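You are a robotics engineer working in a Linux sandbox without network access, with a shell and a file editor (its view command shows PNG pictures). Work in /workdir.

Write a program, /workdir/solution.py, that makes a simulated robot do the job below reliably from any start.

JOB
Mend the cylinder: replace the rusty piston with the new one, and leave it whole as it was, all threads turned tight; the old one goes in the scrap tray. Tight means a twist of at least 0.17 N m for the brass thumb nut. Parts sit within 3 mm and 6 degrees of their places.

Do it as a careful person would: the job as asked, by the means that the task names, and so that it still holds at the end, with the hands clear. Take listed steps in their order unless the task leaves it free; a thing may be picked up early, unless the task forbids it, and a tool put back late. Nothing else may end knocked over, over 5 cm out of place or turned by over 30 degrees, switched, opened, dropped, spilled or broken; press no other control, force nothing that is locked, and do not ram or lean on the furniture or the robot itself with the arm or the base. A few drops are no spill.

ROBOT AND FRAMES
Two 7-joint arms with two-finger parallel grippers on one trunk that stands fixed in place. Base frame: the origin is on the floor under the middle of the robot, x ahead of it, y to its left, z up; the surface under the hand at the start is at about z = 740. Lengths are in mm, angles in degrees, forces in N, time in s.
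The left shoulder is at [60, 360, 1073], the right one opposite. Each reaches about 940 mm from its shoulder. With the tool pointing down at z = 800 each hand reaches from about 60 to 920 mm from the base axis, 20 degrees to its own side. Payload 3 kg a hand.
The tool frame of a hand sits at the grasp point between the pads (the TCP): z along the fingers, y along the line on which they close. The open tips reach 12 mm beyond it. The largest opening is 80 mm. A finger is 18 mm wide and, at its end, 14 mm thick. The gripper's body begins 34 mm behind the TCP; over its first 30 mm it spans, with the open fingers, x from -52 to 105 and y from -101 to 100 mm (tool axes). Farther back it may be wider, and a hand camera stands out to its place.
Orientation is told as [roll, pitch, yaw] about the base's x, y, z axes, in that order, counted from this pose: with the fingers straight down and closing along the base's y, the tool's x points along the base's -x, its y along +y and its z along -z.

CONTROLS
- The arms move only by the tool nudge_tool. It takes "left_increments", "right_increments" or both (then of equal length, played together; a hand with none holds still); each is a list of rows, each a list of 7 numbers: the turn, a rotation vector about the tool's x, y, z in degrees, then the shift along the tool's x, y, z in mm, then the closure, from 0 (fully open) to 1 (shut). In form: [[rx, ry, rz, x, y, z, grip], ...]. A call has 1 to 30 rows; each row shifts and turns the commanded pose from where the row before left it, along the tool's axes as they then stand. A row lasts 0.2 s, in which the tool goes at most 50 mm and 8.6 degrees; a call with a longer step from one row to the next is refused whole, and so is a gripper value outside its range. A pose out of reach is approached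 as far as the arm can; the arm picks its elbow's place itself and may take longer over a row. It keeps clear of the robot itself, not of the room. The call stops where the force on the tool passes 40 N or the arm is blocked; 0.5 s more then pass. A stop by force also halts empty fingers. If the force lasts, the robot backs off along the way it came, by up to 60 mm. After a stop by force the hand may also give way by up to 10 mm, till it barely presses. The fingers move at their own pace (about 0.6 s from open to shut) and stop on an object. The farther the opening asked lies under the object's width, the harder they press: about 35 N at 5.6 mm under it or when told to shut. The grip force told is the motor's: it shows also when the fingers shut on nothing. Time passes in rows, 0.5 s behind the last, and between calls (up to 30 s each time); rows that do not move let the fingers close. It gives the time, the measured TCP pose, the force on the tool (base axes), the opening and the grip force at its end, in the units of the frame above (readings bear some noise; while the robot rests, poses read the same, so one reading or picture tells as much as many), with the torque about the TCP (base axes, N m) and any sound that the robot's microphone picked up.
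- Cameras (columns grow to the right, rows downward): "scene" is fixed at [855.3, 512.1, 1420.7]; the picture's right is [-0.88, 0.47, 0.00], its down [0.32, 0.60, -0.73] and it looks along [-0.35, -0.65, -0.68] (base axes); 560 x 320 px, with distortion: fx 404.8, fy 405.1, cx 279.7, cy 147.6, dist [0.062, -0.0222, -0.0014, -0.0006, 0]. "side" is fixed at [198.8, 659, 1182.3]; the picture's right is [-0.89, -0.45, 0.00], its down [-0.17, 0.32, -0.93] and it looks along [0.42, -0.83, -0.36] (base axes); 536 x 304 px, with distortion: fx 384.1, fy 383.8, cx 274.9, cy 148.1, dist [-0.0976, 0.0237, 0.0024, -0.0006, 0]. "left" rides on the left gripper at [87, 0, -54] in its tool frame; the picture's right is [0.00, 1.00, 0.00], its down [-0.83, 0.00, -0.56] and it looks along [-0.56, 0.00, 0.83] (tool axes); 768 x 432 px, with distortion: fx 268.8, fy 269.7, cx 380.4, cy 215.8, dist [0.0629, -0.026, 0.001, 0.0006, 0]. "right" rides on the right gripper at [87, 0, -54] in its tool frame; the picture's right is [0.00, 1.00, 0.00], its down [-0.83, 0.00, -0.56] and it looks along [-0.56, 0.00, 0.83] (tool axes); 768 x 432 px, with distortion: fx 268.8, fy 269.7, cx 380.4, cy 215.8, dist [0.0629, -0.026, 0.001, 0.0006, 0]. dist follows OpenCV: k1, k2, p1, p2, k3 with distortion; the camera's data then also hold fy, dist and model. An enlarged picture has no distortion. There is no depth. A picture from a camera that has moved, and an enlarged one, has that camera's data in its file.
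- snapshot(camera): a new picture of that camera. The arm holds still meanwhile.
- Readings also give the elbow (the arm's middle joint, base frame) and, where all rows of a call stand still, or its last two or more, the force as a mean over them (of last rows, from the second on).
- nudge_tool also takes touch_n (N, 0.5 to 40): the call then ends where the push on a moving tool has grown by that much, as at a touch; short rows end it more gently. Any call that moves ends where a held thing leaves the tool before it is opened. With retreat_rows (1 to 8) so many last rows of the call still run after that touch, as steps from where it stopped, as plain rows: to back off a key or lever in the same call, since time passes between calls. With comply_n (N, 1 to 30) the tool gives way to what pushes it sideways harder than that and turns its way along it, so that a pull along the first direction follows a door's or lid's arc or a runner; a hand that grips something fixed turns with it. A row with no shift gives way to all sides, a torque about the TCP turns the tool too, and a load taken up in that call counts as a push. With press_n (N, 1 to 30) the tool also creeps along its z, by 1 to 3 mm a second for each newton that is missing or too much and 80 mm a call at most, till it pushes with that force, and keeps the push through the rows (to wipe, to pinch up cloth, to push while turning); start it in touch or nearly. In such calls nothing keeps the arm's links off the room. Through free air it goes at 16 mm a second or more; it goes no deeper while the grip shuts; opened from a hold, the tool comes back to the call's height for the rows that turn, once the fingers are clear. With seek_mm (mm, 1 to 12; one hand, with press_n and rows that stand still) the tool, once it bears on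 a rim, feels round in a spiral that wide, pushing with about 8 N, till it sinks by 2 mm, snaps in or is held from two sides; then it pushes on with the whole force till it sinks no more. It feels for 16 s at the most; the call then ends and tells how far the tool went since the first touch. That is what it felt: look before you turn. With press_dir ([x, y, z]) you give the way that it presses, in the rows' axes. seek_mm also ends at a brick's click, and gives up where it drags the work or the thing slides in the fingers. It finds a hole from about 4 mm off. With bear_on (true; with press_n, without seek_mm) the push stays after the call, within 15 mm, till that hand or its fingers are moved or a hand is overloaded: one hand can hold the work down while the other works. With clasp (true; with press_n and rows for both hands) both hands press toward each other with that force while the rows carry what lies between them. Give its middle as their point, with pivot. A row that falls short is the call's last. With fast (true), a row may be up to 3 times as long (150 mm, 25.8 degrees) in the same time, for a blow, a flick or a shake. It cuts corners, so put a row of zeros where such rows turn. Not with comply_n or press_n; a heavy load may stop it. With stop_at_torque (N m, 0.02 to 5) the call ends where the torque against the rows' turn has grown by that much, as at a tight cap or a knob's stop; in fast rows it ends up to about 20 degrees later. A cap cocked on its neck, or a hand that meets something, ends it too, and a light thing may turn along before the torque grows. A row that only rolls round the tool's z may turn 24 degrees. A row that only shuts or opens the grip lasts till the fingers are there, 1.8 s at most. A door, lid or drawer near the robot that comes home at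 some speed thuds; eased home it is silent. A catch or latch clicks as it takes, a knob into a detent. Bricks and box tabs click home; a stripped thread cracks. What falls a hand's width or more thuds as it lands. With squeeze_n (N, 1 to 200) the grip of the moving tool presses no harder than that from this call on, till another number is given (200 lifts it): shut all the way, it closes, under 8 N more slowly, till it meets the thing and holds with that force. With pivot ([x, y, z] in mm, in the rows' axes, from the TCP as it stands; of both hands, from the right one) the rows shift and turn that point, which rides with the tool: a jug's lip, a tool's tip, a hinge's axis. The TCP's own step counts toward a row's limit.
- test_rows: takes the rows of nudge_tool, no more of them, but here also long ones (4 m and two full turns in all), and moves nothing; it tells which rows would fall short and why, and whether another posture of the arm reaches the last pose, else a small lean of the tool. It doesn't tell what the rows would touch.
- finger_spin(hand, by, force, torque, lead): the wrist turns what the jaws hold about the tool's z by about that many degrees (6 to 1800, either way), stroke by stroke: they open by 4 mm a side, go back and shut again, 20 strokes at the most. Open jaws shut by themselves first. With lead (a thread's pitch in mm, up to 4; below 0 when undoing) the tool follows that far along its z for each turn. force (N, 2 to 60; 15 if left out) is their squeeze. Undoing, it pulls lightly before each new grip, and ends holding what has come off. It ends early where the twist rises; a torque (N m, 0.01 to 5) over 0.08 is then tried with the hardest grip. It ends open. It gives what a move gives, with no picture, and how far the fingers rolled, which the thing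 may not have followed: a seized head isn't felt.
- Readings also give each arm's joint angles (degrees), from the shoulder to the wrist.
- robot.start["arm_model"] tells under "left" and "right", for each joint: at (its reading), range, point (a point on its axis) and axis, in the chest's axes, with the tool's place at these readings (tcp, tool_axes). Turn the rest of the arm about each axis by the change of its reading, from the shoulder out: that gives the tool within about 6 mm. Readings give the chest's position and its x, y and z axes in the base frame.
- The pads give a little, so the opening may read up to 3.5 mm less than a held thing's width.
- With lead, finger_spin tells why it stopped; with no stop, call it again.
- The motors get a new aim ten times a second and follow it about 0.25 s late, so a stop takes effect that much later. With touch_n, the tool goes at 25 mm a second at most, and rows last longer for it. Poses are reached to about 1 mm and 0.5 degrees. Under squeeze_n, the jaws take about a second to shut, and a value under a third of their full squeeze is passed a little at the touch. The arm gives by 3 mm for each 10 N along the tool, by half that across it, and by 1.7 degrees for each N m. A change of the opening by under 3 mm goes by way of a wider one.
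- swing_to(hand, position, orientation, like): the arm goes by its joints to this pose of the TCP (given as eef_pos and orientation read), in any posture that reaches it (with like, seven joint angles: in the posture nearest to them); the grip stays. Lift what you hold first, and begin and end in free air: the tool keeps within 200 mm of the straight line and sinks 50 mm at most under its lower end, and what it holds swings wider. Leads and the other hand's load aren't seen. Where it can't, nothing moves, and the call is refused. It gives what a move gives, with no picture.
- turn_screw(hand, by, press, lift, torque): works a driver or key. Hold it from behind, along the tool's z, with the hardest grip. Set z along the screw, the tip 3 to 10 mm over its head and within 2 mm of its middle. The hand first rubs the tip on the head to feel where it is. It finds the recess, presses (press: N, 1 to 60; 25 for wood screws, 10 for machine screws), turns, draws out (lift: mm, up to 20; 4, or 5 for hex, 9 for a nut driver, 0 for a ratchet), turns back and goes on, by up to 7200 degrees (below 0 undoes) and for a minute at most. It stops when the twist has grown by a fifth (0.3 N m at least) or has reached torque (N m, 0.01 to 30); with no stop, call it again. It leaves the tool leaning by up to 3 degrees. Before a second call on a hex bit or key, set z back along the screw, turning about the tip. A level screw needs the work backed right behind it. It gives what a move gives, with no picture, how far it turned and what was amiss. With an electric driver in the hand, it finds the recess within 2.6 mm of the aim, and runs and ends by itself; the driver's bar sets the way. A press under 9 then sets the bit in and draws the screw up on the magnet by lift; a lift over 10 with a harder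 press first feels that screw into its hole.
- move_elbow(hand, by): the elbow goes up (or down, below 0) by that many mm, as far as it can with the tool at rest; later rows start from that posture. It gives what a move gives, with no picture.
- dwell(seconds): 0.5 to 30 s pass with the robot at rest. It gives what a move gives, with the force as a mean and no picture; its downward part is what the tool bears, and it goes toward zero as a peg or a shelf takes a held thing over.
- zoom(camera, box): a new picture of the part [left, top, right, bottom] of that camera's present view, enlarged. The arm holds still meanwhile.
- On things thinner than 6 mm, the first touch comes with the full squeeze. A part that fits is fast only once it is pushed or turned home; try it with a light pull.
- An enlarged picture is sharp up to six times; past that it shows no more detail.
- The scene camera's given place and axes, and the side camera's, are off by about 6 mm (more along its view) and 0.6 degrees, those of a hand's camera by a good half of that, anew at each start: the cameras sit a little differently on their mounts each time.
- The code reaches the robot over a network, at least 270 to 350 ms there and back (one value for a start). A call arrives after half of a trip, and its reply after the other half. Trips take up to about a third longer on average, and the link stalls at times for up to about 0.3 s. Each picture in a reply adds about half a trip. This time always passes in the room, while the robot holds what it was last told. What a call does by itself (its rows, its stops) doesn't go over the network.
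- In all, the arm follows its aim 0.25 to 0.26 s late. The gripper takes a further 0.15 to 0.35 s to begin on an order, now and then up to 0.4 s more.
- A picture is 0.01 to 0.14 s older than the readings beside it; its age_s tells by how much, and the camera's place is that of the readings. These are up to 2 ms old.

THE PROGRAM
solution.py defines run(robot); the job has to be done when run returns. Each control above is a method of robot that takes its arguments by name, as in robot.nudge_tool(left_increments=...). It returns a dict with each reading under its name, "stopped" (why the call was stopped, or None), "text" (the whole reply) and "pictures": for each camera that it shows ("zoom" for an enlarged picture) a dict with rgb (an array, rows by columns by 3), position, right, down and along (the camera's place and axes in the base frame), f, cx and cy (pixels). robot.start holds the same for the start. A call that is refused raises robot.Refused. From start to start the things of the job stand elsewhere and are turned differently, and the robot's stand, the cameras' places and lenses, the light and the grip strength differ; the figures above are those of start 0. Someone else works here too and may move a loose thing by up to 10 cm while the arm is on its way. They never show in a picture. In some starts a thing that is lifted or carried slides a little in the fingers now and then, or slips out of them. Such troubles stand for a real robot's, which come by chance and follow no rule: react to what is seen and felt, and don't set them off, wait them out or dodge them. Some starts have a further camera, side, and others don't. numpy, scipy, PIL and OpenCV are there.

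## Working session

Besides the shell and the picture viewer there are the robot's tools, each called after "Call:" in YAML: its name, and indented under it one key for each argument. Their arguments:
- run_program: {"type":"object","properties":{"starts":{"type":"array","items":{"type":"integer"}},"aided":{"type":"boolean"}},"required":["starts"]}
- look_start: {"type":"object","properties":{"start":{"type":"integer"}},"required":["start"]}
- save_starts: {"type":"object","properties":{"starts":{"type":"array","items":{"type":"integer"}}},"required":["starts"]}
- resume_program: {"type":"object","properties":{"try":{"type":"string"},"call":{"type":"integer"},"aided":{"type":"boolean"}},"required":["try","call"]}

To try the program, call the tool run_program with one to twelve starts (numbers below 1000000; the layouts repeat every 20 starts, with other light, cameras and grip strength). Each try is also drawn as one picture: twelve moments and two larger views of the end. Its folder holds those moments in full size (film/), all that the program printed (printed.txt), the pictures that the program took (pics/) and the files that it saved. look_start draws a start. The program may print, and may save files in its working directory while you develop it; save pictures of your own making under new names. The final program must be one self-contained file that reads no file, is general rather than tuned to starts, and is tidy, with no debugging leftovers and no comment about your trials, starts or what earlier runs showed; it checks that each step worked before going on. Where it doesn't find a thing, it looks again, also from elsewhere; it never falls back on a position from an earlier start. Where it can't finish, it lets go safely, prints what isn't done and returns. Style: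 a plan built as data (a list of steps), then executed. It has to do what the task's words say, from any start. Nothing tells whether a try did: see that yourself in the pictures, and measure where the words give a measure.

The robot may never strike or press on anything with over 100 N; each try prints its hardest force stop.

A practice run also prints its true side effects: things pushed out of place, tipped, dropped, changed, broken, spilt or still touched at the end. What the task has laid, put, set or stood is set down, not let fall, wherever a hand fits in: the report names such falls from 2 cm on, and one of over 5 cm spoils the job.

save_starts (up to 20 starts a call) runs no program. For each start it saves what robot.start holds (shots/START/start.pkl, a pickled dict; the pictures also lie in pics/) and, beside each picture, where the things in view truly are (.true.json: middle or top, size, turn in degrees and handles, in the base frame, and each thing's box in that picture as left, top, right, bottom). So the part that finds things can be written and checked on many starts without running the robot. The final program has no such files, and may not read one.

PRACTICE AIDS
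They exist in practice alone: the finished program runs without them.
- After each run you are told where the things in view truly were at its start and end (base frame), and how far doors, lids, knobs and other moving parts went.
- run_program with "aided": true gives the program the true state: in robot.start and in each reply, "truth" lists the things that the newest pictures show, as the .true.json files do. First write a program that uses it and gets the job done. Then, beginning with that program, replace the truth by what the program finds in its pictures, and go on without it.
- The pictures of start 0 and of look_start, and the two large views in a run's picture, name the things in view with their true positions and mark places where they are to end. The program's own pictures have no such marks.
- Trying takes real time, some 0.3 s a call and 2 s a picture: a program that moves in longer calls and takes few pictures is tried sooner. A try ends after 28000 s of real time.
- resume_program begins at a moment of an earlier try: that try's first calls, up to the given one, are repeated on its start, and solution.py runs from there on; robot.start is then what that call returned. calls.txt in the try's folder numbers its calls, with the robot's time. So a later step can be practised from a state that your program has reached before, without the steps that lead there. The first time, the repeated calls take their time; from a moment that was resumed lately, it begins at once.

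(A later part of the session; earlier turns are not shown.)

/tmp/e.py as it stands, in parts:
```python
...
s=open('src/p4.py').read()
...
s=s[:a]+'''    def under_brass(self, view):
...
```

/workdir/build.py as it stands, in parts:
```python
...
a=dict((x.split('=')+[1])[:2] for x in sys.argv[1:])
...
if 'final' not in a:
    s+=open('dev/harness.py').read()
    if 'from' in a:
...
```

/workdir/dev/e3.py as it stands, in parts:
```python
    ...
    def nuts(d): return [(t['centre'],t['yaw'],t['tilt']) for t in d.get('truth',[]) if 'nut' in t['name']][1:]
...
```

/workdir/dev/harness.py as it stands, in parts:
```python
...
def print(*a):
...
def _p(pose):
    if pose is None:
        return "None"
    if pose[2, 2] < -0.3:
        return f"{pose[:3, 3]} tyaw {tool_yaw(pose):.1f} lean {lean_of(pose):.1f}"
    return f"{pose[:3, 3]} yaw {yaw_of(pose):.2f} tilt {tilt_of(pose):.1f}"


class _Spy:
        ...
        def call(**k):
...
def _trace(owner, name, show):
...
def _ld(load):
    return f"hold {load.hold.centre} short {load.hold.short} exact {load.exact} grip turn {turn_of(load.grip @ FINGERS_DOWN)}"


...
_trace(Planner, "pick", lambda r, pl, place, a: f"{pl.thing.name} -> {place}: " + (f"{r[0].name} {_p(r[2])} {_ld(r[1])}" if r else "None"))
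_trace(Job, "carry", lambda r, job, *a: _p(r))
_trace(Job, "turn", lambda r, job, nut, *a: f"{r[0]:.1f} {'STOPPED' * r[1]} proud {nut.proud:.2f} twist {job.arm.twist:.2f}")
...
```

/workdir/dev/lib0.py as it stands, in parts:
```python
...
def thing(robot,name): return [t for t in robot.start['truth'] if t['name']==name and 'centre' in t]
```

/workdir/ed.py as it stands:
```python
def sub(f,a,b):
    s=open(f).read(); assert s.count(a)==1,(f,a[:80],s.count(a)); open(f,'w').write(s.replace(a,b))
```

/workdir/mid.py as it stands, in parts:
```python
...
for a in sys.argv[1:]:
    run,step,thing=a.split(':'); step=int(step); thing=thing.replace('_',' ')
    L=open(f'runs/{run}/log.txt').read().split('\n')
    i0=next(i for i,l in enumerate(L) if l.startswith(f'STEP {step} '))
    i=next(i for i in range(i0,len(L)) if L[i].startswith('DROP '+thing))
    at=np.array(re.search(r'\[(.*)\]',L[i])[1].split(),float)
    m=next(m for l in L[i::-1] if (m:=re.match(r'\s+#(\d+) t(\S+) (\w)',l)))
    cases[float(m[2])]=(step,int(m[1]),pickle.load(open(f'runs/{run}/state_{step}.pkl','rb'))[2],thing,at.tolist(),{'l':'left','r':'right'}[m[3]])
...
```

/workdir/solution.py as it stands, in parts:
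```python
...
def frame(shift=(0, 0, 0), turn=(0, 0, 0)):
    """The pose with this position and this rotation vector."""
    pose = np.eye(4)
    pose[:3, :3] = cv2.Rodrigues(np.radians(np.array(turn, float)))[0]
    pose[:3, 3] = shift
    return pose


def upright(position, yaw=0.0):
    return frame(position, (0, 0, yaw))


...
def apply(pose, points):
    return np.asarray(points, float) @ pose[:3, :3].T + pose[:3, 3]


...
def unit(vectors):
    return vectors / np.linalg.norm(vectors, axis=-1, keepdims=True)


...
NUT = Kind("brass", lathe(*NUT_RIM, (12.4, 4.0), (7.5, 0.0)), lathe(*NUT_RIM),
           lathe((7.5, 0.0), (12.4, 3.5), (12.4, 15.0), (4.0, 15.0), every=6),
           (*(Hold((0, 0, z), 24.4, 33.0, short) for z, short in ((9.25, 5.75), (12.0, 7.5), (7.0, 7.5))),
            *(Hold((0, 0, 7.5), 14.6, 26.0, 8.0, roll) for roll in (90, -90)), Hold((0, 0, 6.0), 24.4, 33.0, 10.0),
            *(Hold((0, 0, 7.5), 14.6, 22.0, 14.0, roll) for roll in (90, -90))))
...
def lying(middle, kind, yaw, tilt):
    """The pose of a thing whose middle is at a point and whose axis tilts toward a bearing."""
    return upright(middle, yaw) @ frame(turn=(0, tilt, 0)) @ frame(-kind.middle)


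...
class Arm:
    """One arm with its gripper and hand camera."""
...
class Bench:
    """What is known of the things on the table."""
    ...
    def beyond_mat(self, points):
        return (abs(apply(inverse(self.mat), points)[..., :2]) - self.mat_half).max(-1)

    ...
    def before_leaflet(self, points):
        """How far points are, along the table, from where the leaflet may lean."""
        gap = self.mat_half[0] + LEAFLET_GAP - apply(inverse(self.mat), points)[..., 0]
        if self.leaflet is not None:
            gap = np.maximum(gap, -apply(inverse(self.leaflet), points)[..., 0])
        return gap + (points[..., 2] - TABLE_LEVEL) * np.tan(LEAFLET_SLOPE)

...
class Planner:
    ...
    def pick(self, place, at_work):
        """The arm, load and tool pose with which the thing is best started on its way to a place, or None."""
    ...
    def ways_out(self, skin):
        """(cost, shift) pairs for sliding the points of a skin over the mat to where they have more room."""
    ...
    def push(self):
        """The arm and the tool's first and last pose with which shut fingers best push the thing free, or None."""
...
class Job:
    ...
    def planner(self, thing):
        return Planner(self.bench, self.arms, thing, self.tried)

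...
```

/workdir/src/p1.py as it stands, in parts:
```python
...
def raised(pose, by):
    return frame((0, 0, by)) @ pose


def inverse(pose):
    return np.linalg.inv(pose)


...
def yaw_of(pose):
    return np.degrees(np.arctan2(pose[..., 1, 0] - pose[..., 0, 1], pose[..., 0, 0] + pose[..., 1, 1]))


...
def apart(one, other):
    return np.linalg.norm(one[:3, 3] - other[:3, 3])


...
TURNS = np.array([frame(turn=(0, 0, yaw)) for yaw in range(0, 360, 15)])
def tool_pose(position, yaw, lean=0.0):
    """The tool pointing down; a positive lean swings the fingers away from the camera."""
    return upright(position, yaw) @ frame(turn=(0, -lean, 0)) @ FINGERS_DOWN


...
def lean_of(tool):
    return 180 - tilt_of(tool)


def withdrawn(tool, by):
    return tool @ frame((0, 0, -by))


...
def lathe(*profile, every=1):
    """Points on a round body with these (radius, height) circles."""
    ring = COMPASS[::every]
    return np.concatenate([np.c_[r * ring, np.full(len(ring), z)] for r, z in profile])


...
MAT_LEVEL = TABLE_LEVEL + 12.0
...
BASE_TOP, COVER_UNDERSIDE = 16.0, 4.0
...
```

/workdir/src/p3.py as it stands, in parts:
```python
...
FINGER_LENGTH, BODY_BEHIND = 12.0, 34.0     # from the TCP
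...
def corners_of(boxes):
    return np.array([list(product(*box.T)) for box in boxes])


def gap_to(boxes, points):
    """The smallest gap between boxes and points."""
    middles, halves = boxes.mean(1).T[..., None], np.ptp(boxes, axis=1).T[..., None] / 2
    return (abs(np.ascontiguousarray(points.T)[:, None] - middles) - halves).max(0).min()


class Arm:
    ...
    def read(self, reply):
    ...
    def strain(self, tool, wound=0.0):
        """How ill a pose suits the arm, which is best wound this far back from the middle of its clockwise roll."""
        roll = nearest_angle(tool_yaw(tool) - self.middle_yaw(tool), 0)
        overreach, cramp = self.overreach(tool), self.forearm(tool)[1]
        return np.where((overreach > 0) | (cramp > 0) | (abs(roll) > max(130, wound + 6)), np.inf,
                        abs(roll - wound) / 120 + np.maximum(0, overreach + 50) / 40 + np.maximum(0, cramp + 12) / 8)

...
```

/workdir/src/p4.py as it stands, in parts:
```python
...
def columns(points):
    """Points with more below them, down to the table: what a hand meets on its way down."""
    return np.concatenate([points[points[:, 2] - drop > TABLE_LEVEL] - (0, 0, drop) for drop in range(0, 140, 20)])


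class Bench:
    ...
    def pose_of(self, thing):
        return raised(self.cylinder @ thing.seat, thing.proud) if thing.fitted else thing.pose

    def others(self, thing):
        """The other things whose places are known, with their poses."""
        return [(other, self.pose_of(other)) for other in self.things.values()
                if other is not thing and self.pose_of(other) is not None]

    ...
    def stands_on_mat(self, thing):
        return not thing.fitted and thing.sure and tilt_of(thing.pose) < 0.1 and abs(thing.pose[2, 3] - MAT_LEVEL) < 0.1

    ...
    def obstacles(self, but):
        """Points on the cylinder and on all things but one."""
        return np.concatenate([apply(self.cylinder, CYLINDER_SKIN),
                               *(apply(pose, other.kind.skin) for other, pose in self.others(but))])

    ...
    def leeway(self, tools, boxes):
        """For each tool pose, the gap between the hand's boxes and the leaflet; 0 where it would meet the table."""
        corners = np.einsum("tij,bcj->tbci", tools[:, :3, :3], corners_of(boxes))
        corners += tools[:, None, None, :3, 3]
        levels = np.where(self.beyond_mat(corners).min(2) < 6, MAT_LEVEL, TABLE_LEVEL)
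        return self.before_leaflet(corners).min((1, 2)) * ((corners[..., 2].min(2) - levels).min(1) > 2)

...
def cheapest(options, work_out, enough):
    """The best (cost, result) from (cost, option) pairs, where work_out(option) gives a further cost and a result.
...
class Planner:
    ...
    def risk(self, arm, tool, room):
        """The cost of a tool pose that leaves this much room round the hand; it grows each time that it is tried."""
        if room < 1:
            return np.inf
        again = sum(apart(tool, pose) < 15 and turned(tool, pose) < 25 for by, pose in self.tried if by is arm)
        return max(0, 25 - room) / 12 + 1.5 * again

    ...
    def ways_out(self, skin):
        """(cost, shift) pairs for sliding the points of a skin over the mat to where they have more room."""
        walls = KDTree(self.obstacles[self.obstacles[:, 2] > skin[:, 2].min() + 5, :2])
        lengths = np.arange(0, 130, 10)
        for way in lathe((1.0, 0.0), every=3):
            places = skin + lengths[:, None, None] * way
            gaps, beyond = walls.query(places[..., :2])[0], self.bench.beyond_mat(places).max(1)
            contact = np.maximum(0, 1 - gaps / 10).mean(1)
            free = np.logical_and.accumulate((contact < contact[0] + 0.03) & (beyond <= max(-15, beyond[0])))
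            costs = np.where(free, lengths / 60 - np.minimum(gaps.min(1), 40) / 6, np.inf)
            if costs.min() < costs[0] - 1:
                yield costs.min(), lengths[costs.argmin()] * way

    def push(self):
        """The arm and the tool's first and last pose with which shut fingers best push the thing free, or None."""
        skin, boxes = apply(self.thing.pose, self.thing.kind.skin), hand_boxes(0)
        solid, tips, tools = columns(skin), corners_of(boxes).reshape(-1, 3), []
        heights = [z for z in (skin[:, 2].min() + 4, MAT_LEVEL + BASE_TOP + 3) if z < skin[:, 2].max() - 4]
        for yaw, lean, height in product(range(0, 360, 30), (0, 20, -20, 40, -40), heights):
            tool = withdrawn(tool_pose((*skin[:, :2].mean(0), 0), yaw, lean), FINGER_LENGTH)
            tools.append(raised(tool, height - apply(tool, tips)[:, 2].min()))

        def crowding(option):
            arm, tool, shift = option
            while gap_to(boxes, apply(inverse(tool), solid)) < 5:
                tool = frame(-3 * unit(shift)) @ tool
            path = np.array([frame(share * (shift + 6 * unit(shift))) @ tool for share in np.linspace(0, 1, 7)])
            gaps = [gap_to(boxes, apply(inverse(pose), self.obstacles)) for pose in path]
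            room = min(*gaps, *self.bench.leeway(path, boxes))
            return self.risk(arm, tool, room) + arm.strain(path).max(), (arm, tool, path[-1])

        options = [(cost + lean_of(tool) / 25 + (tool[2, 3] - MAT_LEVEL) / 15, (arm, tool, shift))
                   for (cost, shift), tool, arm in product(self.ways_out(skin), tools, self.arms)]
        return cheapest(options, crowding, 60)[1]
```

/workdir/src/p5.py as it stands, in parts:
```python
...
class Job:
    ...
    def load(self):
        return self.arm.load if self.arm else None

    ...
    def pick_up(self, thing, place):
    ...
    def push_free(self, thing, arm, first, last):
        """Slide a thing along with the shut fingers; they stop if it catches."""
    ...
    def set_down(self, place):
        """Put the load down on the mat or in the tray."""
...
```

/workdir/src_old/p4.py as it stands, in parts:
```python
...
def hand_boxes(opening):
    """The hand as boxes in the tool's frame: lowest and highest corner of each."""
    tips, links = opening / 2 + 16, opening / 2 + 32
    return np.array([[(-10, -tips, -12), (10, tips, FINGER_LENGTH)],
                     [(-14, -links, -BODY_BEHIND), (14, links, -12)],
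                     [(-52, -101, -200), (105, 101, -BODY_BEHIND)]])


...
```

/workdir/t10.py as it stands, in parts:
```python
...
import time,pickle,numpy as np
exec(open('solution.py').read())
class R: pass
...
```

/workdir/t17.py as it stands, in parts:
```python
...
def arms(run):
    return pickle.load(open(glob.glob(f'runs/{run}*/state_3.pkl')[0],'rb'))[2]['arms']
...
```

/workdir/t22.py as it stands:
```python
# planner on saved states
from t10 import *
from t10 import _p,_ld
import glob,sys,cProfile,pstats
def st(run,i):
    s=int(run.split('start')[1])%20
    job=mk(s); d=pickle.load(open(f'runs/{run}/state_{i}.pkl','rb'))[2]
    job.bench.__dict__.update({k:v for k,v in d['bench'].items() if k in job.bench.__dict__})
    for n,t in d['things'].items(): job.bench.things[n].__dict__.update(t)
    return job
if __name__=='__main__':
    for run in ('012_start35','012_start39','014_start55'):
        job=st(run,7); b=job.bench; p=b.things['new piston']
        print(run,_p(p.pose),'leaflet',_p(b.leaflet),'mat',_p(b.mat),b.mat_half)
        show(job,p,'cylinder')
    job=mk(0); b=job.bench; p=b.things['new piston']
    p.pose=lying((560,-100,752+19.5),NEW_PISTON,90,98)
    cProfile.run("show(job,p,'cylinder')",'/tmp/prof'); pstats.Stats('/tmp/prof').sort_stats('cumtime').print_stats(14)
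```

Call:
resume_program:
  try: "027_start143"
  call: 120
  aided: true

```text
start 143: the program ran to its end; ended at 464 s after 95 calls; force stops 3, the hardest at 40 N; side effects: none; picture: runs/032_start143/film.png
truly, at the start (base frame, mm): demonstration cylinder middle [488.0, 65.0, 805.0], turned -89.0 degrees; new piston middle [607.0, 26.0, 799.0], turned 174.0 degrees; cylinder cover middle [488.0, 65.0, 841.0], turned -89.0 degrees; brass thumb nut middle [487.0, 109.0, 855.0], turned -89.0 degrees; brass thumb nut middle [488.0, 21.0, 855.0], turned -89.0 degrees; rusty piston middle [488.0, 65.0, 833.0], turned -89.0 degrees; scrap tray top [565.0, -271.0, 756.0], turned 91.0 degrees; scrap tray middle [565.0, -271.0, 767.0], turned -89.0 degrees; cylinder leaflet middle [817.0, 206.0, 873.0], turned -90.0 degrees; cylinder service board middle [499.0, -22.0, 746.0], turned -89.0 degrees
truly, at the end (base frame, mm): demonstration cylinder middle [487.0, 65.0, 805.0], turned -89.0 degrees; new piston middle [607.0, 26.0, 799.0], turned 174.0 degrees; cylinder cover middle [402.0, 309.0, 765.0], turned -92.0 degrees; brass thumb nut middle [459.0, 236.0, 759.0], turned -12.0 degrees; brass thumb nut middle [540.0, -110.0, 759.0], turned -80.0 degrees; rusty piston middle [487.0, 65.0, 833.0], turned -89.0 degrees; scrap tray top [565.0, -271.0, 756.0], turned 91.0 degrees; cylinder service board middle [499.0, -22.0, 746.0], turned -89.0 degrees; cylinder leaflet middle [817.0, 206.0, 873.0], turned -90.0 degrees
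DRAG brass thumb nut lean 0 way 90 press 5.0: touch True 0.7 F[ 0.6  0.5 -0.4] -> F[0.1 0.1 0.7] hand [1.6 3.  0.5] thing [1. 2. 0.] [0, -14.0] [0, -14.0] stopped in row 3 (left hand): the force on the tool passed its limit at 40 N (the readings are from after the stop); the commanded pose is now the measured one
DRAG brass thumb nut lean 25 way 270 press 5.0: touch True 0.7 F[-0.4  0.2 -0.3] -> F[0.2 3.2 6. ] hand [ -6.38 -22.4    0.62] thing [ -4. -15.   0.] [0, -14.0] [0, -14.0] 
DRAG brass thumb nut lean 25 way 0 press 0: touch True 0.7 F[ 0.1 -1.   0.2] -> F[-0.5  0.1 -0.3] hand [23.25 -6.59 -0.68] thing [ 0. -1.  0.] [0, -14.0] [0, -12.0] 
DRAG brass thumb nut lean 25 way 180 press 8.0: touch True 0.8 F[-0.5  0.1  1.3] -> F[-0.7  0.7  2.5] hand [-15.25   4.42  -1.08] thing [0. 0. 0.] [0, -12.0] [0, -12.0] 
DRAG brass thumb nut lean 0 way 0 press 0: touch True 0.6 F[-0.5  0.1 -0.4] -> F[-0.2  0.4  0.4] hand [ 1.5 -0.3  1. ] thing [1. 0. 0.] [0, -12.0] [0, -12.0] stopped in row 3 (left hand): the force on the tool passed its limit at 40 N (the readings are from after the stop); the commanded pose is now the measured one
DRAG cylinder cover lean 0 way 90 press 8.0: touch True 0.2 F[-1.7  1.   1.1] -> F[-0.7 -0.5  1.8] hand [ 0.8 13.   0.2] thing [0. 1. 0.] [0, -90.0] [0, -90.0] stopped in row 7 (left hand): the force on the tool passed its limit at 40 N (the readings are from after the stop); the commanded pose is now the measured one
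DRAG cylinder cover lean 25 way 270 press 8.0: touch True 0.0 F[-0.1  0.  -0.1] -> F[ 0.8  6.2 10.7] hand [ -3.95 -22.86   0.82] thing [-1. -3.  0.] [0, -90.0] [0, -90.0] 
DRAG cylinder cover lean 25 way 0 press 14.0: touch True 0.1 F[-0.3  0.   0.2] -> F[-0.2 -0.2 -1. ] hand [24.25 -4.13  1.02] thing [2. 1. 0.] [0, -90.0] [0, -91.0] 
DRAG cylinder cover lean 25 way 180 press 0: touch True 0.2 F[-0.8 -0.8  0.1] -> F[0.  0.  0.1] hand [-24.25   4.06  -1.18] thing [1. 0. 0.] [0, -91.0] [0, -92.0] 
FINISHED at call 215
```

```bash
cd /workdir && cat > e_.py <<'EOF'
from ed import sub
sub('src/p4.py', '''        for way in lathe((1.0, 0.0), every=3):
''', '''        for way in lathe((1.0, 0.0), every=3) @ self.bench.cylinder[:3, :3].T:
''')
sub('src/p4.py', '''        for yaw, lean, height in product(range(0, 360, 30), (0, 20, -20, 40, -40), heights):
''', '''        yaws = yaw_of(self.bench.cylinder) + np.arange(0, 360, 30)
        for yaw, lean, height in product(yaws, (0, 15, -15, 30, -30, 45, -45), heights):
''')
sub('mid.py', '''    run,step,thing=a.split(':'); step''', '''    run,step,thing,*call=a.split(':'); step''')
sub('mid.py', '''    i=next(i for i in range(i0,len(L)) if L[i].startswith('DROP '+thing))
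    at=np.array(re.search(r'\\[(.*)\\]',L[i])[1].split(),float)
''', '''    if call:
        i=next(i for i,l in enumerate(L) if l.startswith(f'  #{call[0]} t'))
        cyl=pickle.load(open(f'runs/{run}/state_{step}.pkl','rb'))[2]['bench']['cylinder']
        at=(np.linalg.inv(cyl)@[*eval(re.search(r' p(\\[.*?\\])',L[i])[1]),1])[:3]
    else:
        i=next(i for i in range(i0,len(L)) if L[i].startswith('DROP '+thing))
        at=np.array(re.search(r'\\[(.*)\\]',L[i])[1].split(),float)
''')
sub('dev/harness.py', '''_trace(Job, "carry"''', '''_trace(Planner, "push", lambda r, pl: f"{pl.thing.name}: " + (f"{r[0].name} {_p(r[1])} by {(r[2] - r[1])[:3, 3]}" if r else "None"))
_trace(Job, "carry"''')
EOF
python3 e_.py && python3 mid.py 030_start211:3:first_nut:74 030_start202:8:cover:272
```

```text
2086 lines
030_start211 call 74 t 163.4
030_start202 call 272 t 614.1
```

Call:
resume_program:
  try: "030_start211"
  call: 74
  aided: true

```text
start 211: the program ran to its end; ended at 799 s after 282 calls; force stops 0; side effects: none; picture: runs/033_start211/film.png
truly, at the start (base frame, mm): demonstration cylinder middle [669.0, 157.0, 805.0], turned -139.0 degrees; new piston middle [677.0, 300.0, 799.0], turned -17.0 degrees; cylinder cover middle [669.0, 157.0, 841.0], turned -139.0 degrees; brass thumb nut middle [702.0, 185.0, 855.0], turned -139.0 degrees; brass thumb nut middle [636.0, 128.0, 855.0], turned -139.0 degrees; rusty piston middle [669.0, 157.0, 833.0], turned -139.0 degrees; scrap tray top [711.0, -70.0, 756.0], turned 89.0 degrees; cylinder service board middle [654.0, 180.0, 746.0], turned -91.0 degrees; scrap tray middle [711.0, -70.0, 767.0], turned -91.0 degrees
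truly, at the end (base frame, mm): demonstration cylinder middle [669.0, 157.0, 805.0], turned -139.0 degrees; new piston middle [677.0, 300.0, 799.0], turned -17.0 degrees; cylinder cover middle [669.0, 157.0, 841.0], turned -139.0 degrees; brass thumb nut middle [725.0, 105.0, 765.0], turned -179.0 degrees; brass thumb nut middle [636.0, 128.0, 855.0], turned -139.0 degrees; rusty piston middle [669.0, 157.0, 833.0], turned -139.0 degrees; scrap tray top [712.0, -70.0, 756.0], turned 89.0 degrees
Setback while trying to take off the first nut: no hand can get at the first nut.
Setback while trying to take off the first nut: no hand can get at the first nut.
Setback while trying to take off the first nut: no hand can get at the first nut.
Setback while trying to take off the first nut: no hand can get at the first nut.
Setback while trying to take off the first nut: no hand can get at the first nut.
Setback while trying to take off the first nut: no hand can get at the first nut.
Setback while trying to take off the first nut: no hand can get at the first nut.
Setback while trying to take off the first nut: no hand can get at the first nut.
Setback while trying to take off the first nut: no hand can get at the first nut.
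Setback while trying to take off the first nut: no hand can get at the first nut.
Not done from take off the first nut
```

Call:
resume_program:
  try: "030_start202"
  call: 272
  aided: true

```text
start 202: the program ran to its end; ended at 859 s after 123 calls; force stops 0; side effects: none; picture: runs/034_start202/film.png
truly, at the start (base frame, mm): demonstration cylinder middle [650.0, 0.0, 805.0], turned -123.0 degrees; new piston middle [678.0, 280.0, 799.0], turned -33.0 degrees; cylinder cover middle [650.0, 0.0, 841.0], turned -123.0 degrees; brass thumb nut middle [674.0, 37.0, 855.0], turned -123.0 degrees; brass thumb nut middle [626.0, -37.0, 855.0], turned -123.0 degrees; rusty piston middle [650.0, 0.0, 833.0], turned -123.0 degrees; scrap tray top [713.0, -235.0, 756.0], turned 91.0 degrees; scrap tray middle [713.0, -235.0, 767.0], turned -89.0 degrees; cylinder service board middle [649.0, 14.0, 746.0], turned -89.0 degrees
truly, at the end (base frame, mm): demonstration cylinder middle [650.0, 0.0, 805.0], turned -123.0 degrees; new piston middle [650.0, 0.0, 833.0], turned -66.0 degrees; cylinder cover middle [589.0, -97.0, 769.0], turned -41.0 degrees; brass thumb nut middle [579.0, 171.0, 759.0], turned -9.0 degrees; brass thumb nut middle [559.0, -122.0, 760.0], turned -2.0 degrees; rusty piston middle [710.0, -234.0, 803.0], turned -134.0 degrees; scrap tray top [713.0, -235.0, 756.0], turned 91.0 degrees
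Setback while trying to fit the cover: no hand can get at the cover.
Setback while trying to fit the cover: no hand can get at the cover.
Setback while trying to fit the cover: no hand can get at the cover.
Setback while trying to fit the cover: no hand can get at the cover.
Setback while trying to fit the cover: no hand can get at the cover.
Setback while trying to fit the cover: no hand can get at the cover.
Setback while trying to fit the cover: no hand can get at the cover.
Setback while trying to fit the cover: no hand can get at the cover.
Setback while trying to fit the cover: no hand can get at the cover.
Setback while trying to fit the cover: no hand can get at the cover.
Not done from fit the cover
```

```bash
cd /workdir && for r in 033_start211 034_start202; do echo == $r; grep -E "push|pick:|settle|Setback|BUG" runs/$r/log.txt | cut -c1-200 | head -12; done; ls runs/033_start211 runs/034_start202; diff -r src src_027 | head -150
```

```text
== 033_start211
     settle: first nut fitted False proud 0.0 [724.2  112.27 765.22] yaw -90.53 tilt 94.1 
     settle: first nut fitted False proud 0.0 [724.03  93.59 764.02] yaw 89.62 tilt 85.7 
     pick: first nut -> mat: None 
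     push: first nut: None (7.6s)
Setback while trying to take off the first nut: no hand can get at the first nut.
     settle: first nut fitted False proud 0.0 [723.86  93.91 763.76] yaw 88.58 tilt 86.3 
     settle: first nut fitted False proud 0.0 [723.93  93.58 763.7 ] yaw 89.31 tilt 86.1 
     pick: first nut -> mat: None (1.0s)
     push: first nut: None (7.4s)
Setback while trying to take off the first nut: no hand can get at the first nut.
     settle: first nut fitted False proud 0.0 [724.54  93.9  764.05] yaw 91.27 tilt 86.5 
     settle: first nut fitted False proud 0.0 [724.21  93.76 764.12] yaw 90.97 tilt 86.4 
== 034_start202
     settle: cover fitted False proud 0.0 [587.12 -99.23 757.02] yaw -40.52 tilt 14.3 
     pick: cover -> cylinder: None 
     pick: second nut -> mat: None 
     push: cover: None 
Setback while trying to fit the cover: no hand can get at the cover.
     settle: cover fitted False proud 0.0 [587.13 -99.29 757.17] yaw -40.37 tilt 14.5 
     pick: cover -> cylinder: None 
     pick: second nut -> mat: None 
     push: cover: None 
Setback while trying to fit the cover: no hand can get at the cover.
     settle: cover fitted False proud 0.0 [586.95 -99.34 757.18] yaw -40.29 tilt 14.4 
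     pick: cover -> cylinder: None (1.0s)
runs/033_start211:
calls.txt
film
film.png
log.txt
pics
pics.pkl
printed.txt
solution.py
state_3.pkl

runs/034_start202:
calls.txt
film
film.png
log.txt
pics
pics.pkl
printed.txt
solution.py
state_8.pkl
diff -r src/p3.py src_027/p3.py
8,9d7
< TOOL_NEAR = 400.0                           # along the table; nearer to its shoulder an upright tool is cramped
< HANDS_APART = 230.0                         # along the table, for a wrist to pass the resting hand
127c125
<         """By how many mm a pose lies beyond comfortable reach, or too near the place where the other hand rests."""
---
>         """By how many mm a pose lies beyond comfortable reach."""
129,131c127
<         from_other = np.linalg.norm(withdrawn(tool, WRIST_BEHIND)[..., :2, 3] - self.rest[:2, 3] * (1, -1), axis=-1)
<         return np.maximum(np.hypot(z + WRIST_BEHIND, np.hypot(x, y) - WRIST_ASIDE) - WRIST_REACH,
<                           HANDS_APART - from_other)
---
>         return np.hypot(z + WRIST_BEHIND, np.hypot(x, y) - WRIST_ASIDE) - WRIST_REACH
diff -r src/p4.py src_027/p4.py
191,192c191
<             heading = heading_of(self.cylinder if thing.kind.is_round else pose)    # so the jaws can line up with it
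<             pose = upright(pose[:3, 3], heading) @ frame(turn=(180 * (tilt_of(pose) > 90), 0, 0))
---
>             pose = upright(pose[:3, 3], heading_of(pose)) @ frame(turn=(180 * (tilt_of(pose) > 90), 0, 0))
231,233c230,232
<     def leeway(self, tools, boxes):
<         """For each tool pose, the gap between the hand's boxes and the leaflet; 0 where it would meet the table."""
<         corners = np.einsum("tij,bcj->tbci", tools[:, :3, :3], corners_of(boxes))
---
>     def leeway(self, tools, load):
>         """For each tool pose, the gap between the open hand and the leaflet; 0 where it would meet the table."""
>         corners = np.einsum("tij,bcj->tbci", tools[:, :3, :3], corners_of(hand_boxes(load.hold.opening)))
244c243,244
<         near, far = np.sort([np.linalg.norm((spots - arm.shoulder)[:, :2], axis=1) for arm in arms], axis=0)
---
>         spots, room = spots[room > radius + 8], room[room > radius + 8]
>         far = np.max([np.linalg.norm((spots - arm.shoulder)[:, :2], axis=1) for arm in arms], axis=0)
249,250c249
<         usable = (room > radius + 8) & (near > TOOL_NEAR)
<         return [upright(spot) for spot in spots[usable][np.argsort(score[usable])[:40]]]
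---
>         return [upright(spot) for spot in spots[np.argsort(score)[:40]]]
311,317d309
<     def risk(self, arm, tool, room):
<         """The cost of a tool pose that leaves this much room round the hand; it grows each time that it is tried."""
<         if room < 1:
<             return np.inf
<         again = sum(apart(tool, pose) < 15 and turned(tool, pose) < 25 for by, pose in self.tried if by is arm)
<         return max(0, 25 - room) / 12 + 1.5 * again
< 
332c324,327
<             return self.risk(arm, tool, room), tool
---
>             if room < 1:
>                 return np.inf, None
>             again = sum(apart(tool, pose) < 15 and turned(tool, pose) < 25 for by, pose in self.tried if by is arm)
>             return max(0, 25 - room) / 12 + 1.5 * again, tool
342c337
<         options = zip(costs[possible], tools[possible], self.bench.leeway(tools[possible], boxes))
---
>         options = zip(costs[possible], tools[possible], self.bench.leeway(tools[possible], load))
403,438d397
< 
<     def ways_out(self, skin):
<         """(cost, shift) pairs for sliding the points of a skin over the mat to where they have more room."""
<         walls = KDTree(self.obstacles[self.obstacles[:, 2] > skin[:, 2].min() + 5, :2])
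<         lengths = np.arange(0, 130, 10)
<         for way in lathe((1.0, 0.0), every=3) @ self.bench.cylinder[:3, :3].T:
<             places = skin + lengths[:, None, None] * way
<             gaps, beyond = walls.query(places[..., :2])[0], self.bench.beyond_mat(places).max(1)
<             contact = np.maximum(0, 1 - gaps / 10).mean(1)
<             free = np.logical_and.accumulate((contact < contact[0] + 0.03) & (beyond <= max(-15, beyond[0])))
<             costs = np.where(free, lengths / 60 - np.minimum(gaps.min(1), 40) / 6, np.inf)
<             if costs.min() < costs[0] - 1:
<                 yield costs.min(), lengths[costs.argmin()] * way
< 
<     def push(self):
<         """The arm and the tool's first and last pose with which shut fingers best push the thing free, or None."""
<         skin, boxes = apply(self.thing.pose, self.thing.kind.skin), hand_boxes(0)
<         solid, tips, tools = columns(skin), corners_of(boxes).reshape(-1, 3), []
<         heights = [z for z in (skin[:, 2].min() + 4, MAT_LEVEL + BASE_TOP + 3) if z < skin[:, 2].max() - 4]
<         yaws = yaw_of(self.bench.cylinder) + np.arange(0, 360, 30)
<         for yaw, lean, height in product(yaws, (0, 15, -15, 30, -30, 45, -45), heights):
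<             tool = withdrawn(tool_pose((*skin[:, :2].mean(0), 0), yaw, lean), FINGER_LENGTH)
<             tools.append(raised(tool, height - apply(tool, tips)[:, 2].min()))
< 
<         def crowding(option):
<             arm, tool, shift = option
<             while gap_to(boxes, apply(inverse(tool), solid)) < 5:
<                 tool = frame(-3 * unit(shift)) @ tool
<             path = np.array([frame(share * (shift + 6 * unit(shift))) @ tool for share in np.linspace(0, 1, 7)])
<             gaps = [gap_to(boxes, apply(inverse(pose), self.obstacles)) for pose in path]
<             room = min(*gaps, *self.bench.leeway(path, boxes))
<             return self.risk(arm, tool, room) + arm.strain(path).max(), (arm, tool, path[-1])
< 
<         options = [(cost + lean_of(tool) / 25 + (tool[2, 3] - MAT_LEVEL) / 15, (arm, tool, shift))
<                    for (cost, shift), tool, arm in product(self.ways_out(skin), tools, self.arms)]
<         return cheapest(options, crowding, 60)[1]
diff -r src/p5.py src_027/p5.py
6,7c6
< SNUG_TWIST, TIGHT_TWIST = 0.15, 0.25
< LAST_TURN = 24.0                # more on a tight nut, which takes as much of it as the pads can pass on
---
> SNUG_TWIST, TIGHT_TWIST = 0.15, 0.27
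258c257
<         """Move the nearest part that stands beside a thing to a roomier place, or else push the thing itself free."""
---
>         """Move the nearest part that stands beside a thing to a roomier place."""
265,279d263
<         if not thing.fitted and (push := self.planner(thing).push()):
<             self.push_free(thing, *push)
< 
<     def push_free(self, thing, arm, first, last):
<         """Slide a thing along with the shut fingers; they stop if it catches."""
<         thing.sure = False
<         self.tried.append((arm, first))
<         self.use(arm)
<         arm.set_jaws(0)
<         self.travel(raised(first, HOVER))
<         arm.approach(first)
<         arm.creep(last, 5.0, 3.0)
<         shift = (arm.pose - first)[:3, 3] * (1, 1, 0)
<         thing.pose = frame(shift) @ thing.pose
<         arm.creep(frame(-6 * unit(shift)) @ arm.pose)
525c509
<         """Turn a nut on in small steps until it bears the twist that makes it tight, and then finger-tight."""
---
>         """Turn a nut on in small steps until it bears the full twist."""
531d514
<         self.turn(nut, LAST_TURN, 1.5, FULL_SQUEEZE)
```

```bash
cd /workdir
sed -i "s#exec(open('solution.py').read())#import glob as _g; exec(''.join(open(f).read() for f in sorted(_g.glob('src/p*.py')))+open('dev/harness.py').read())#" t10.py && cp final_029.py solution.py && cat > t32.py <<'EOF'
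from t22 import *
from t10 import _p,_ld
import collections
def case(n):
    if n==211:
        job=st('030_start211',3); b=job.bench; t=b.things['first nut']; t.fitted=False; t.sure=True
        t.pose=lying((724.2,104.7,764.6),NUT,-90.5,92)
    else:
        job=st('030_start202',8); b=job.bench; t=b.things['cover']
        ax=unit(np.array([0.19,0.17,0.97])); R=frame(turn=np.degrees(np.arcsin(np.linalg.norm(np.cross((0,0,1),ax))))*unit(np.cross((0,0,1),ax)))
        t.pose=frame((587.1,-99.3,757.1))@R@upright((0,0,0),-40.4)
    return job,b,t
if __name__=='__main__':
  for n in (211,202):
    job,b,t=case(n); pl=job.planner(t); skin=apply(t.pose,t.kind.skin)
    print(n,'leaflet gap',b.before_leaflet(t.pose[:3,3]),'leaflet',b.leaflet is not None,'beyond',b.beyond_mat(skin).max())
    print([ (round(c,1),s.round()[:2].tolist()) for c,s in pl.ways_out(skin)])
    r=pl.push(); print(r and (r[0].name,_p(r[1]),(r[2]-r[1])[:3,3]))
    keep=Bench.before_leaflet
    Bench.before_leaflet=lambda self,p: np.full(np.shape(p)[:-1],200.0)
    r=pl.push(); print('noleaf',r and (r[0].name,_p(r[1]),(r[2]-r[1])[:3,3])); r=job.planner(t).pick('mat',job.arms[0]); print('   pick',r and (r[0].name,_p(r[2]),_ld(r[1])))
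    Bench.before_leaflet=keep; keep=Arm.strain,Arm.overreach
    Arm.strain=lambda self,tool,wound=0.0: np.zeros(tool.shape[:-2]); Arm.overreach=lambda self,tool: np.full(tool.shape[:-2],-100.0)
    r=pl.push(); print('noreach',r and (r[0].name,_p(r[1]),(r[2]-r[1])[:3,3])); r=job.planner(t).pick('mat',job.arms[0]); print('   pick',r and (r[0].name,_p(r[2]),_ld(r[1])))
    Arm.strain,Arm.overreach=keep
EOF
python3 t32.py
```

```text
211 leaflet gap 133.1837737360924 leaflet True beyond -68.99147844011861
[(np.float64(-2.7), [-39.0, -58.0]), (np.float64(-4.1), [-16.0, -47.0]), (np.float64(-4.8), [-3.0, -40.0]), (np.float64(-5.9), [8.0, -39.0]), (np.float64(-6.0), [17.0, -36.0]), (np.float64(-6.0), [26.0, -30.0]), (np.float64(-6.0), [33.0, -22.0]), (np.float64(-5.9), [38.0, -13.0]), (np.float64(-5.8), [50.0, -4.0]), (np.float64(-4.1), [49.0, 9.0]), (np.float64(-2.4), [54.0, 26.0])]
None
noleaf None
   pick None
noreach ('left', '[730.52 132.2  786.14] tyaw 130.8 lean 30.0', array([ -3.35, -45.88,   0.  ]))
   pick None
202 leaflet gap 268.6783028290526 leaflet True beyond -37.460947044463325
[]
None
noleaf None
   pick None
noreach None
   pick None
```

```bash
cd /workdir && cat > e_.py <<'EOF'
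from ed import sub
s=open('src/p4.py').read()
i=s.index('    def ways_out(self, skin):')
open('src/p4.py','w').write(s[:i]+'''    def ways_out(self, skin):
        """(cost, shift) pairs for sliding the points of a skin along the mat until they have a finger's more room."""
        walls = KDTree(self.obstacles[self.obstacles[:, 2] > skin[:, 2].min() + 5, :2])
        for way in lathe((1.0, 0.0), every=3) @ self.bench.cylinder[:3, :3].T:
            shifts = np.arange(0, 150, 5)[:, None] * way
            places = skin + shifts[:, None]
            gaps, beyond = walls.query(places[..., :2])[0], self.bench.beyond_mat(places).max(1)
            contact = np.maximum(0, 1 - gaps / 10).mean(1)
            free = np.logical_and.accumulate((contact < contact[0] + 0.04) & (beyond <= max(-15, beyond[0])))
            for shift in shifts[free & (gaps.min(1) > gaps[0].min() + 16)][:1]:
                yield np.linalg.norm(shift) / 30, shift

    def push(self):
        """The arm and the tool's first and last pose with which shut fingers best push the thing free, or None."""
        skin, boxes = apply(self.thing.pose, self.thing.kind.skin), hand_boxes(0)
        solid, corners = columns(skin), corners_of(boxes).reshape(-1, 3)
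        heights = [z for z in (skin[:, 2].min() + 4, MAT_LEVEL + BASE_TOP + 3) if z < skin[:, 2].max() - 4]
        spot = upright((*skin[:, :2].mean(0), 0), yaw_of(self.bench.cylinder))
        tools = [withdrawn(spot @ turn @ tool_pose((0, 0, 0), 0, lean), FINGER_LENGTH)
                 for turn, lean in product(TURNS[::2], range(-40, 41, 10))]
        tools = np.array([raised(tool, z - apply(tool, corners)[:, 2].min()) for tool, z in product(tools, heights)])

        def crowding(option):
            arm, tool, shift = option
            while gap_to(boxes, apply(inverse(tool), solid)) < 4:
                tool = frame(-3 * unit(shift)) @ tool
            path = np.array([frame(share * (shift + 6 * unit(shift))) @ tool for share in np.linspace(0, 1, 6)])
            gaps = takewhile(lambda gap: gap > 1, (gap_to(boxes, apply(inverse(at), self.obstacles)) for at in path))
            room = min(*gaps, *self.bench.leeway(path, boxes)) if len(gaps := list(gaps)) == len(path) else 0
            return self.risk(arm, tool, room) + arm.strain(path).max(), (arm, tool, path[-1])

        options = []
        for (cost, shift), aside, arm in product(self.ways_out(skin), (0, 7, -7), self.arms):
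            moved = frame(aside * np.cross(unit(shift), (0, 0, 1))) @ tools
            costs = cost + abs(aside) / 7 + lean_of(moved) / 25 + (moved[:, 2, 3] - MAT_LEVEL) / 15
            possible = np.isfinite(arm.strain(moved))
            options += [(total, (arm, tool, shift)) for total, tool in zip(costs[possible], moved[possible])]
        return cheapest(options, crowding, 30)[1]

''')
sub('src/p4.py','''            gaps = takewhile(lambda gap: gap > 1, (gap_to(boxes, apply(inverse(at), self.obstacles)) for at in path))
            room = min(*gaps, *self.bench.leeway(path, boxes)) if len(gaps := list(gaps)) == len(path) else 0
''','''            gaps = [gap_to(boxes, apply(inverse(pose), self.obstacles)) for pose in path]
            room = min(*gaps, *self.bench.leeway(path, boxes))
''')
sub('src/p5.py','''        """Move the nearest part that stands beside a thing to a roomier place, or else push the thing itself free."""
        bench, pose = self.bench, self.bench.pose_of(thing)
        for other, _ in sorted(bench.others(thing), key=lambda pair: apart(pair[1], pose)):
            if (other is not bench.tray and bench.stands_on_mat(other) and apart(other.pose, pose) < 110
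                    and self.planner(other).pick("mat", self.arm)):
                self.pick_up(other, "mat")
                return self.set_down("mat")
        if not thing.fitted and (push := self.planner(thing).push()):
            self.push_free(thing, *push)
''','''        """Move a part that stands beside a thing to a roomier place; failing that, push one of them free."""
        bench, pose = self.bench, self.bench.pose_of(thing)
        beside = [other for other, place in sorted(bench.others(thing), key=lambda pair: apart(pair[1], pose))
                  if other is not bench.tray and bench.stands_on_mat(other) and apart(place, pose) < 110]
        for other in beside:
            if self.planner(other).pick("mat", self.arm):
                self.pick_up(other, "mat")
                return self.set_down("mat")
        for part in (thing, *beside):
            if not part.fitted and (push := self.planner(part).push()):
                return self.push_free(part, *push)
''')
EOF
python3 e_.py && cat >> t32.py <<'EOF'
    if n==202:
        o=b.nuts[1]; o.pose=upright((559,-122,752),0); t0=time.time(); r=job.planner(o).push(); print('nut',r and (r[0].name,_p(r[1]),(r[2]-r[1])[:3,3]),time.time()-t0)
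EOF
time python3 t32.py
```

```text
211 leaflet gap 133.1837737360924 leaflet True beyond -68.99147844011861
[(np.float64(4.8), [-110.0, -95.0]), (np.float64(2.2), [-37.0, -54.0]), (np.float64(1.2), [-11.0, -33.0]), (np.float64(0.8), [-2.0, -25.0]), (np.float64(0.7), [4.0, -20.0]), (np.float64(0.7), [9.0, -18.0]), (np.float64(0.7), [13.0, -15.0]), (np.float64(0.7), [17.0, -11.0]), (np.float64(0.7), [19.0, -7.0]), (np.float64(0.8), [25.0, -2.0]), (np.float64(1.2), [34.0, 7.0])]
('right', '[695.72  98.43 786.3 ] tyaw -79.2 lean 40.0', array([30.92, -2.26,  0.  ]))
noleaf ('right', '[695.72  98.43 786.3 ] tyaw -79.2 lean 40.0', array([30.92, -2.26,  0.  ]))
   pick None
noreach ('left', '[697.41  95.09 785.53] tyaw 130.8 lean 20.0', array([40.27,  7.7 ,  0.  ]))
   pick None
202 leaflet gap 268.6783028290526 leaflet True beyond -37.460947044463325
[]
None
noleaf None
   pick None
noreach None
   pick None
nut ('right', '[ 531.61 -102.31  768.  ] tyaw 57.3 lean 0.0', array([ 64.62, -70.99,   0.  ])) 6.390767812728882
real	0m39.060s
user	0m39.201s
sys	0m0.048s
```

```bash
cd /workdir && md5sum solution.py final_029.py && ls && wc -l src/*.py
```

```text
9c99b35e61cd04b2aa0a00caeaf48fc8  solution.py
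9c99b35e61cd04b2aa0a00caeaf48fc8  final_029.py
build.py
dev
e_.py
ed.py
ev.py
final_029.py
mid.py
mkcases.py
mont.py
my
pics
pl.py
pv.py
pv2.py
runs
shots
solution.py
solution_027.py
src
src_012
src_015
src_017
src_024
src_027
src_old
start0
t1.py
t10.py
t11.py
t12.py
t13.py
t14.py
t15.py
t16.py
t17.py
t18.py
t19.py
t2.py
t20.py
t21.py
t22.py
t23.py
t24.py
t25.py
t26.py
t27.py
t28.py
t29.py
t3.py
t30.py
t31.py
t32.py
t4.py
t5.py
t6.py
t7.py
t8.py
t9.py
truth.py
tt.py
  239 src/p1.py
  376 src/p2.py
  258 src/p3.py
  442 src/p4.py
  623 src/p5.py
 1938 total
```

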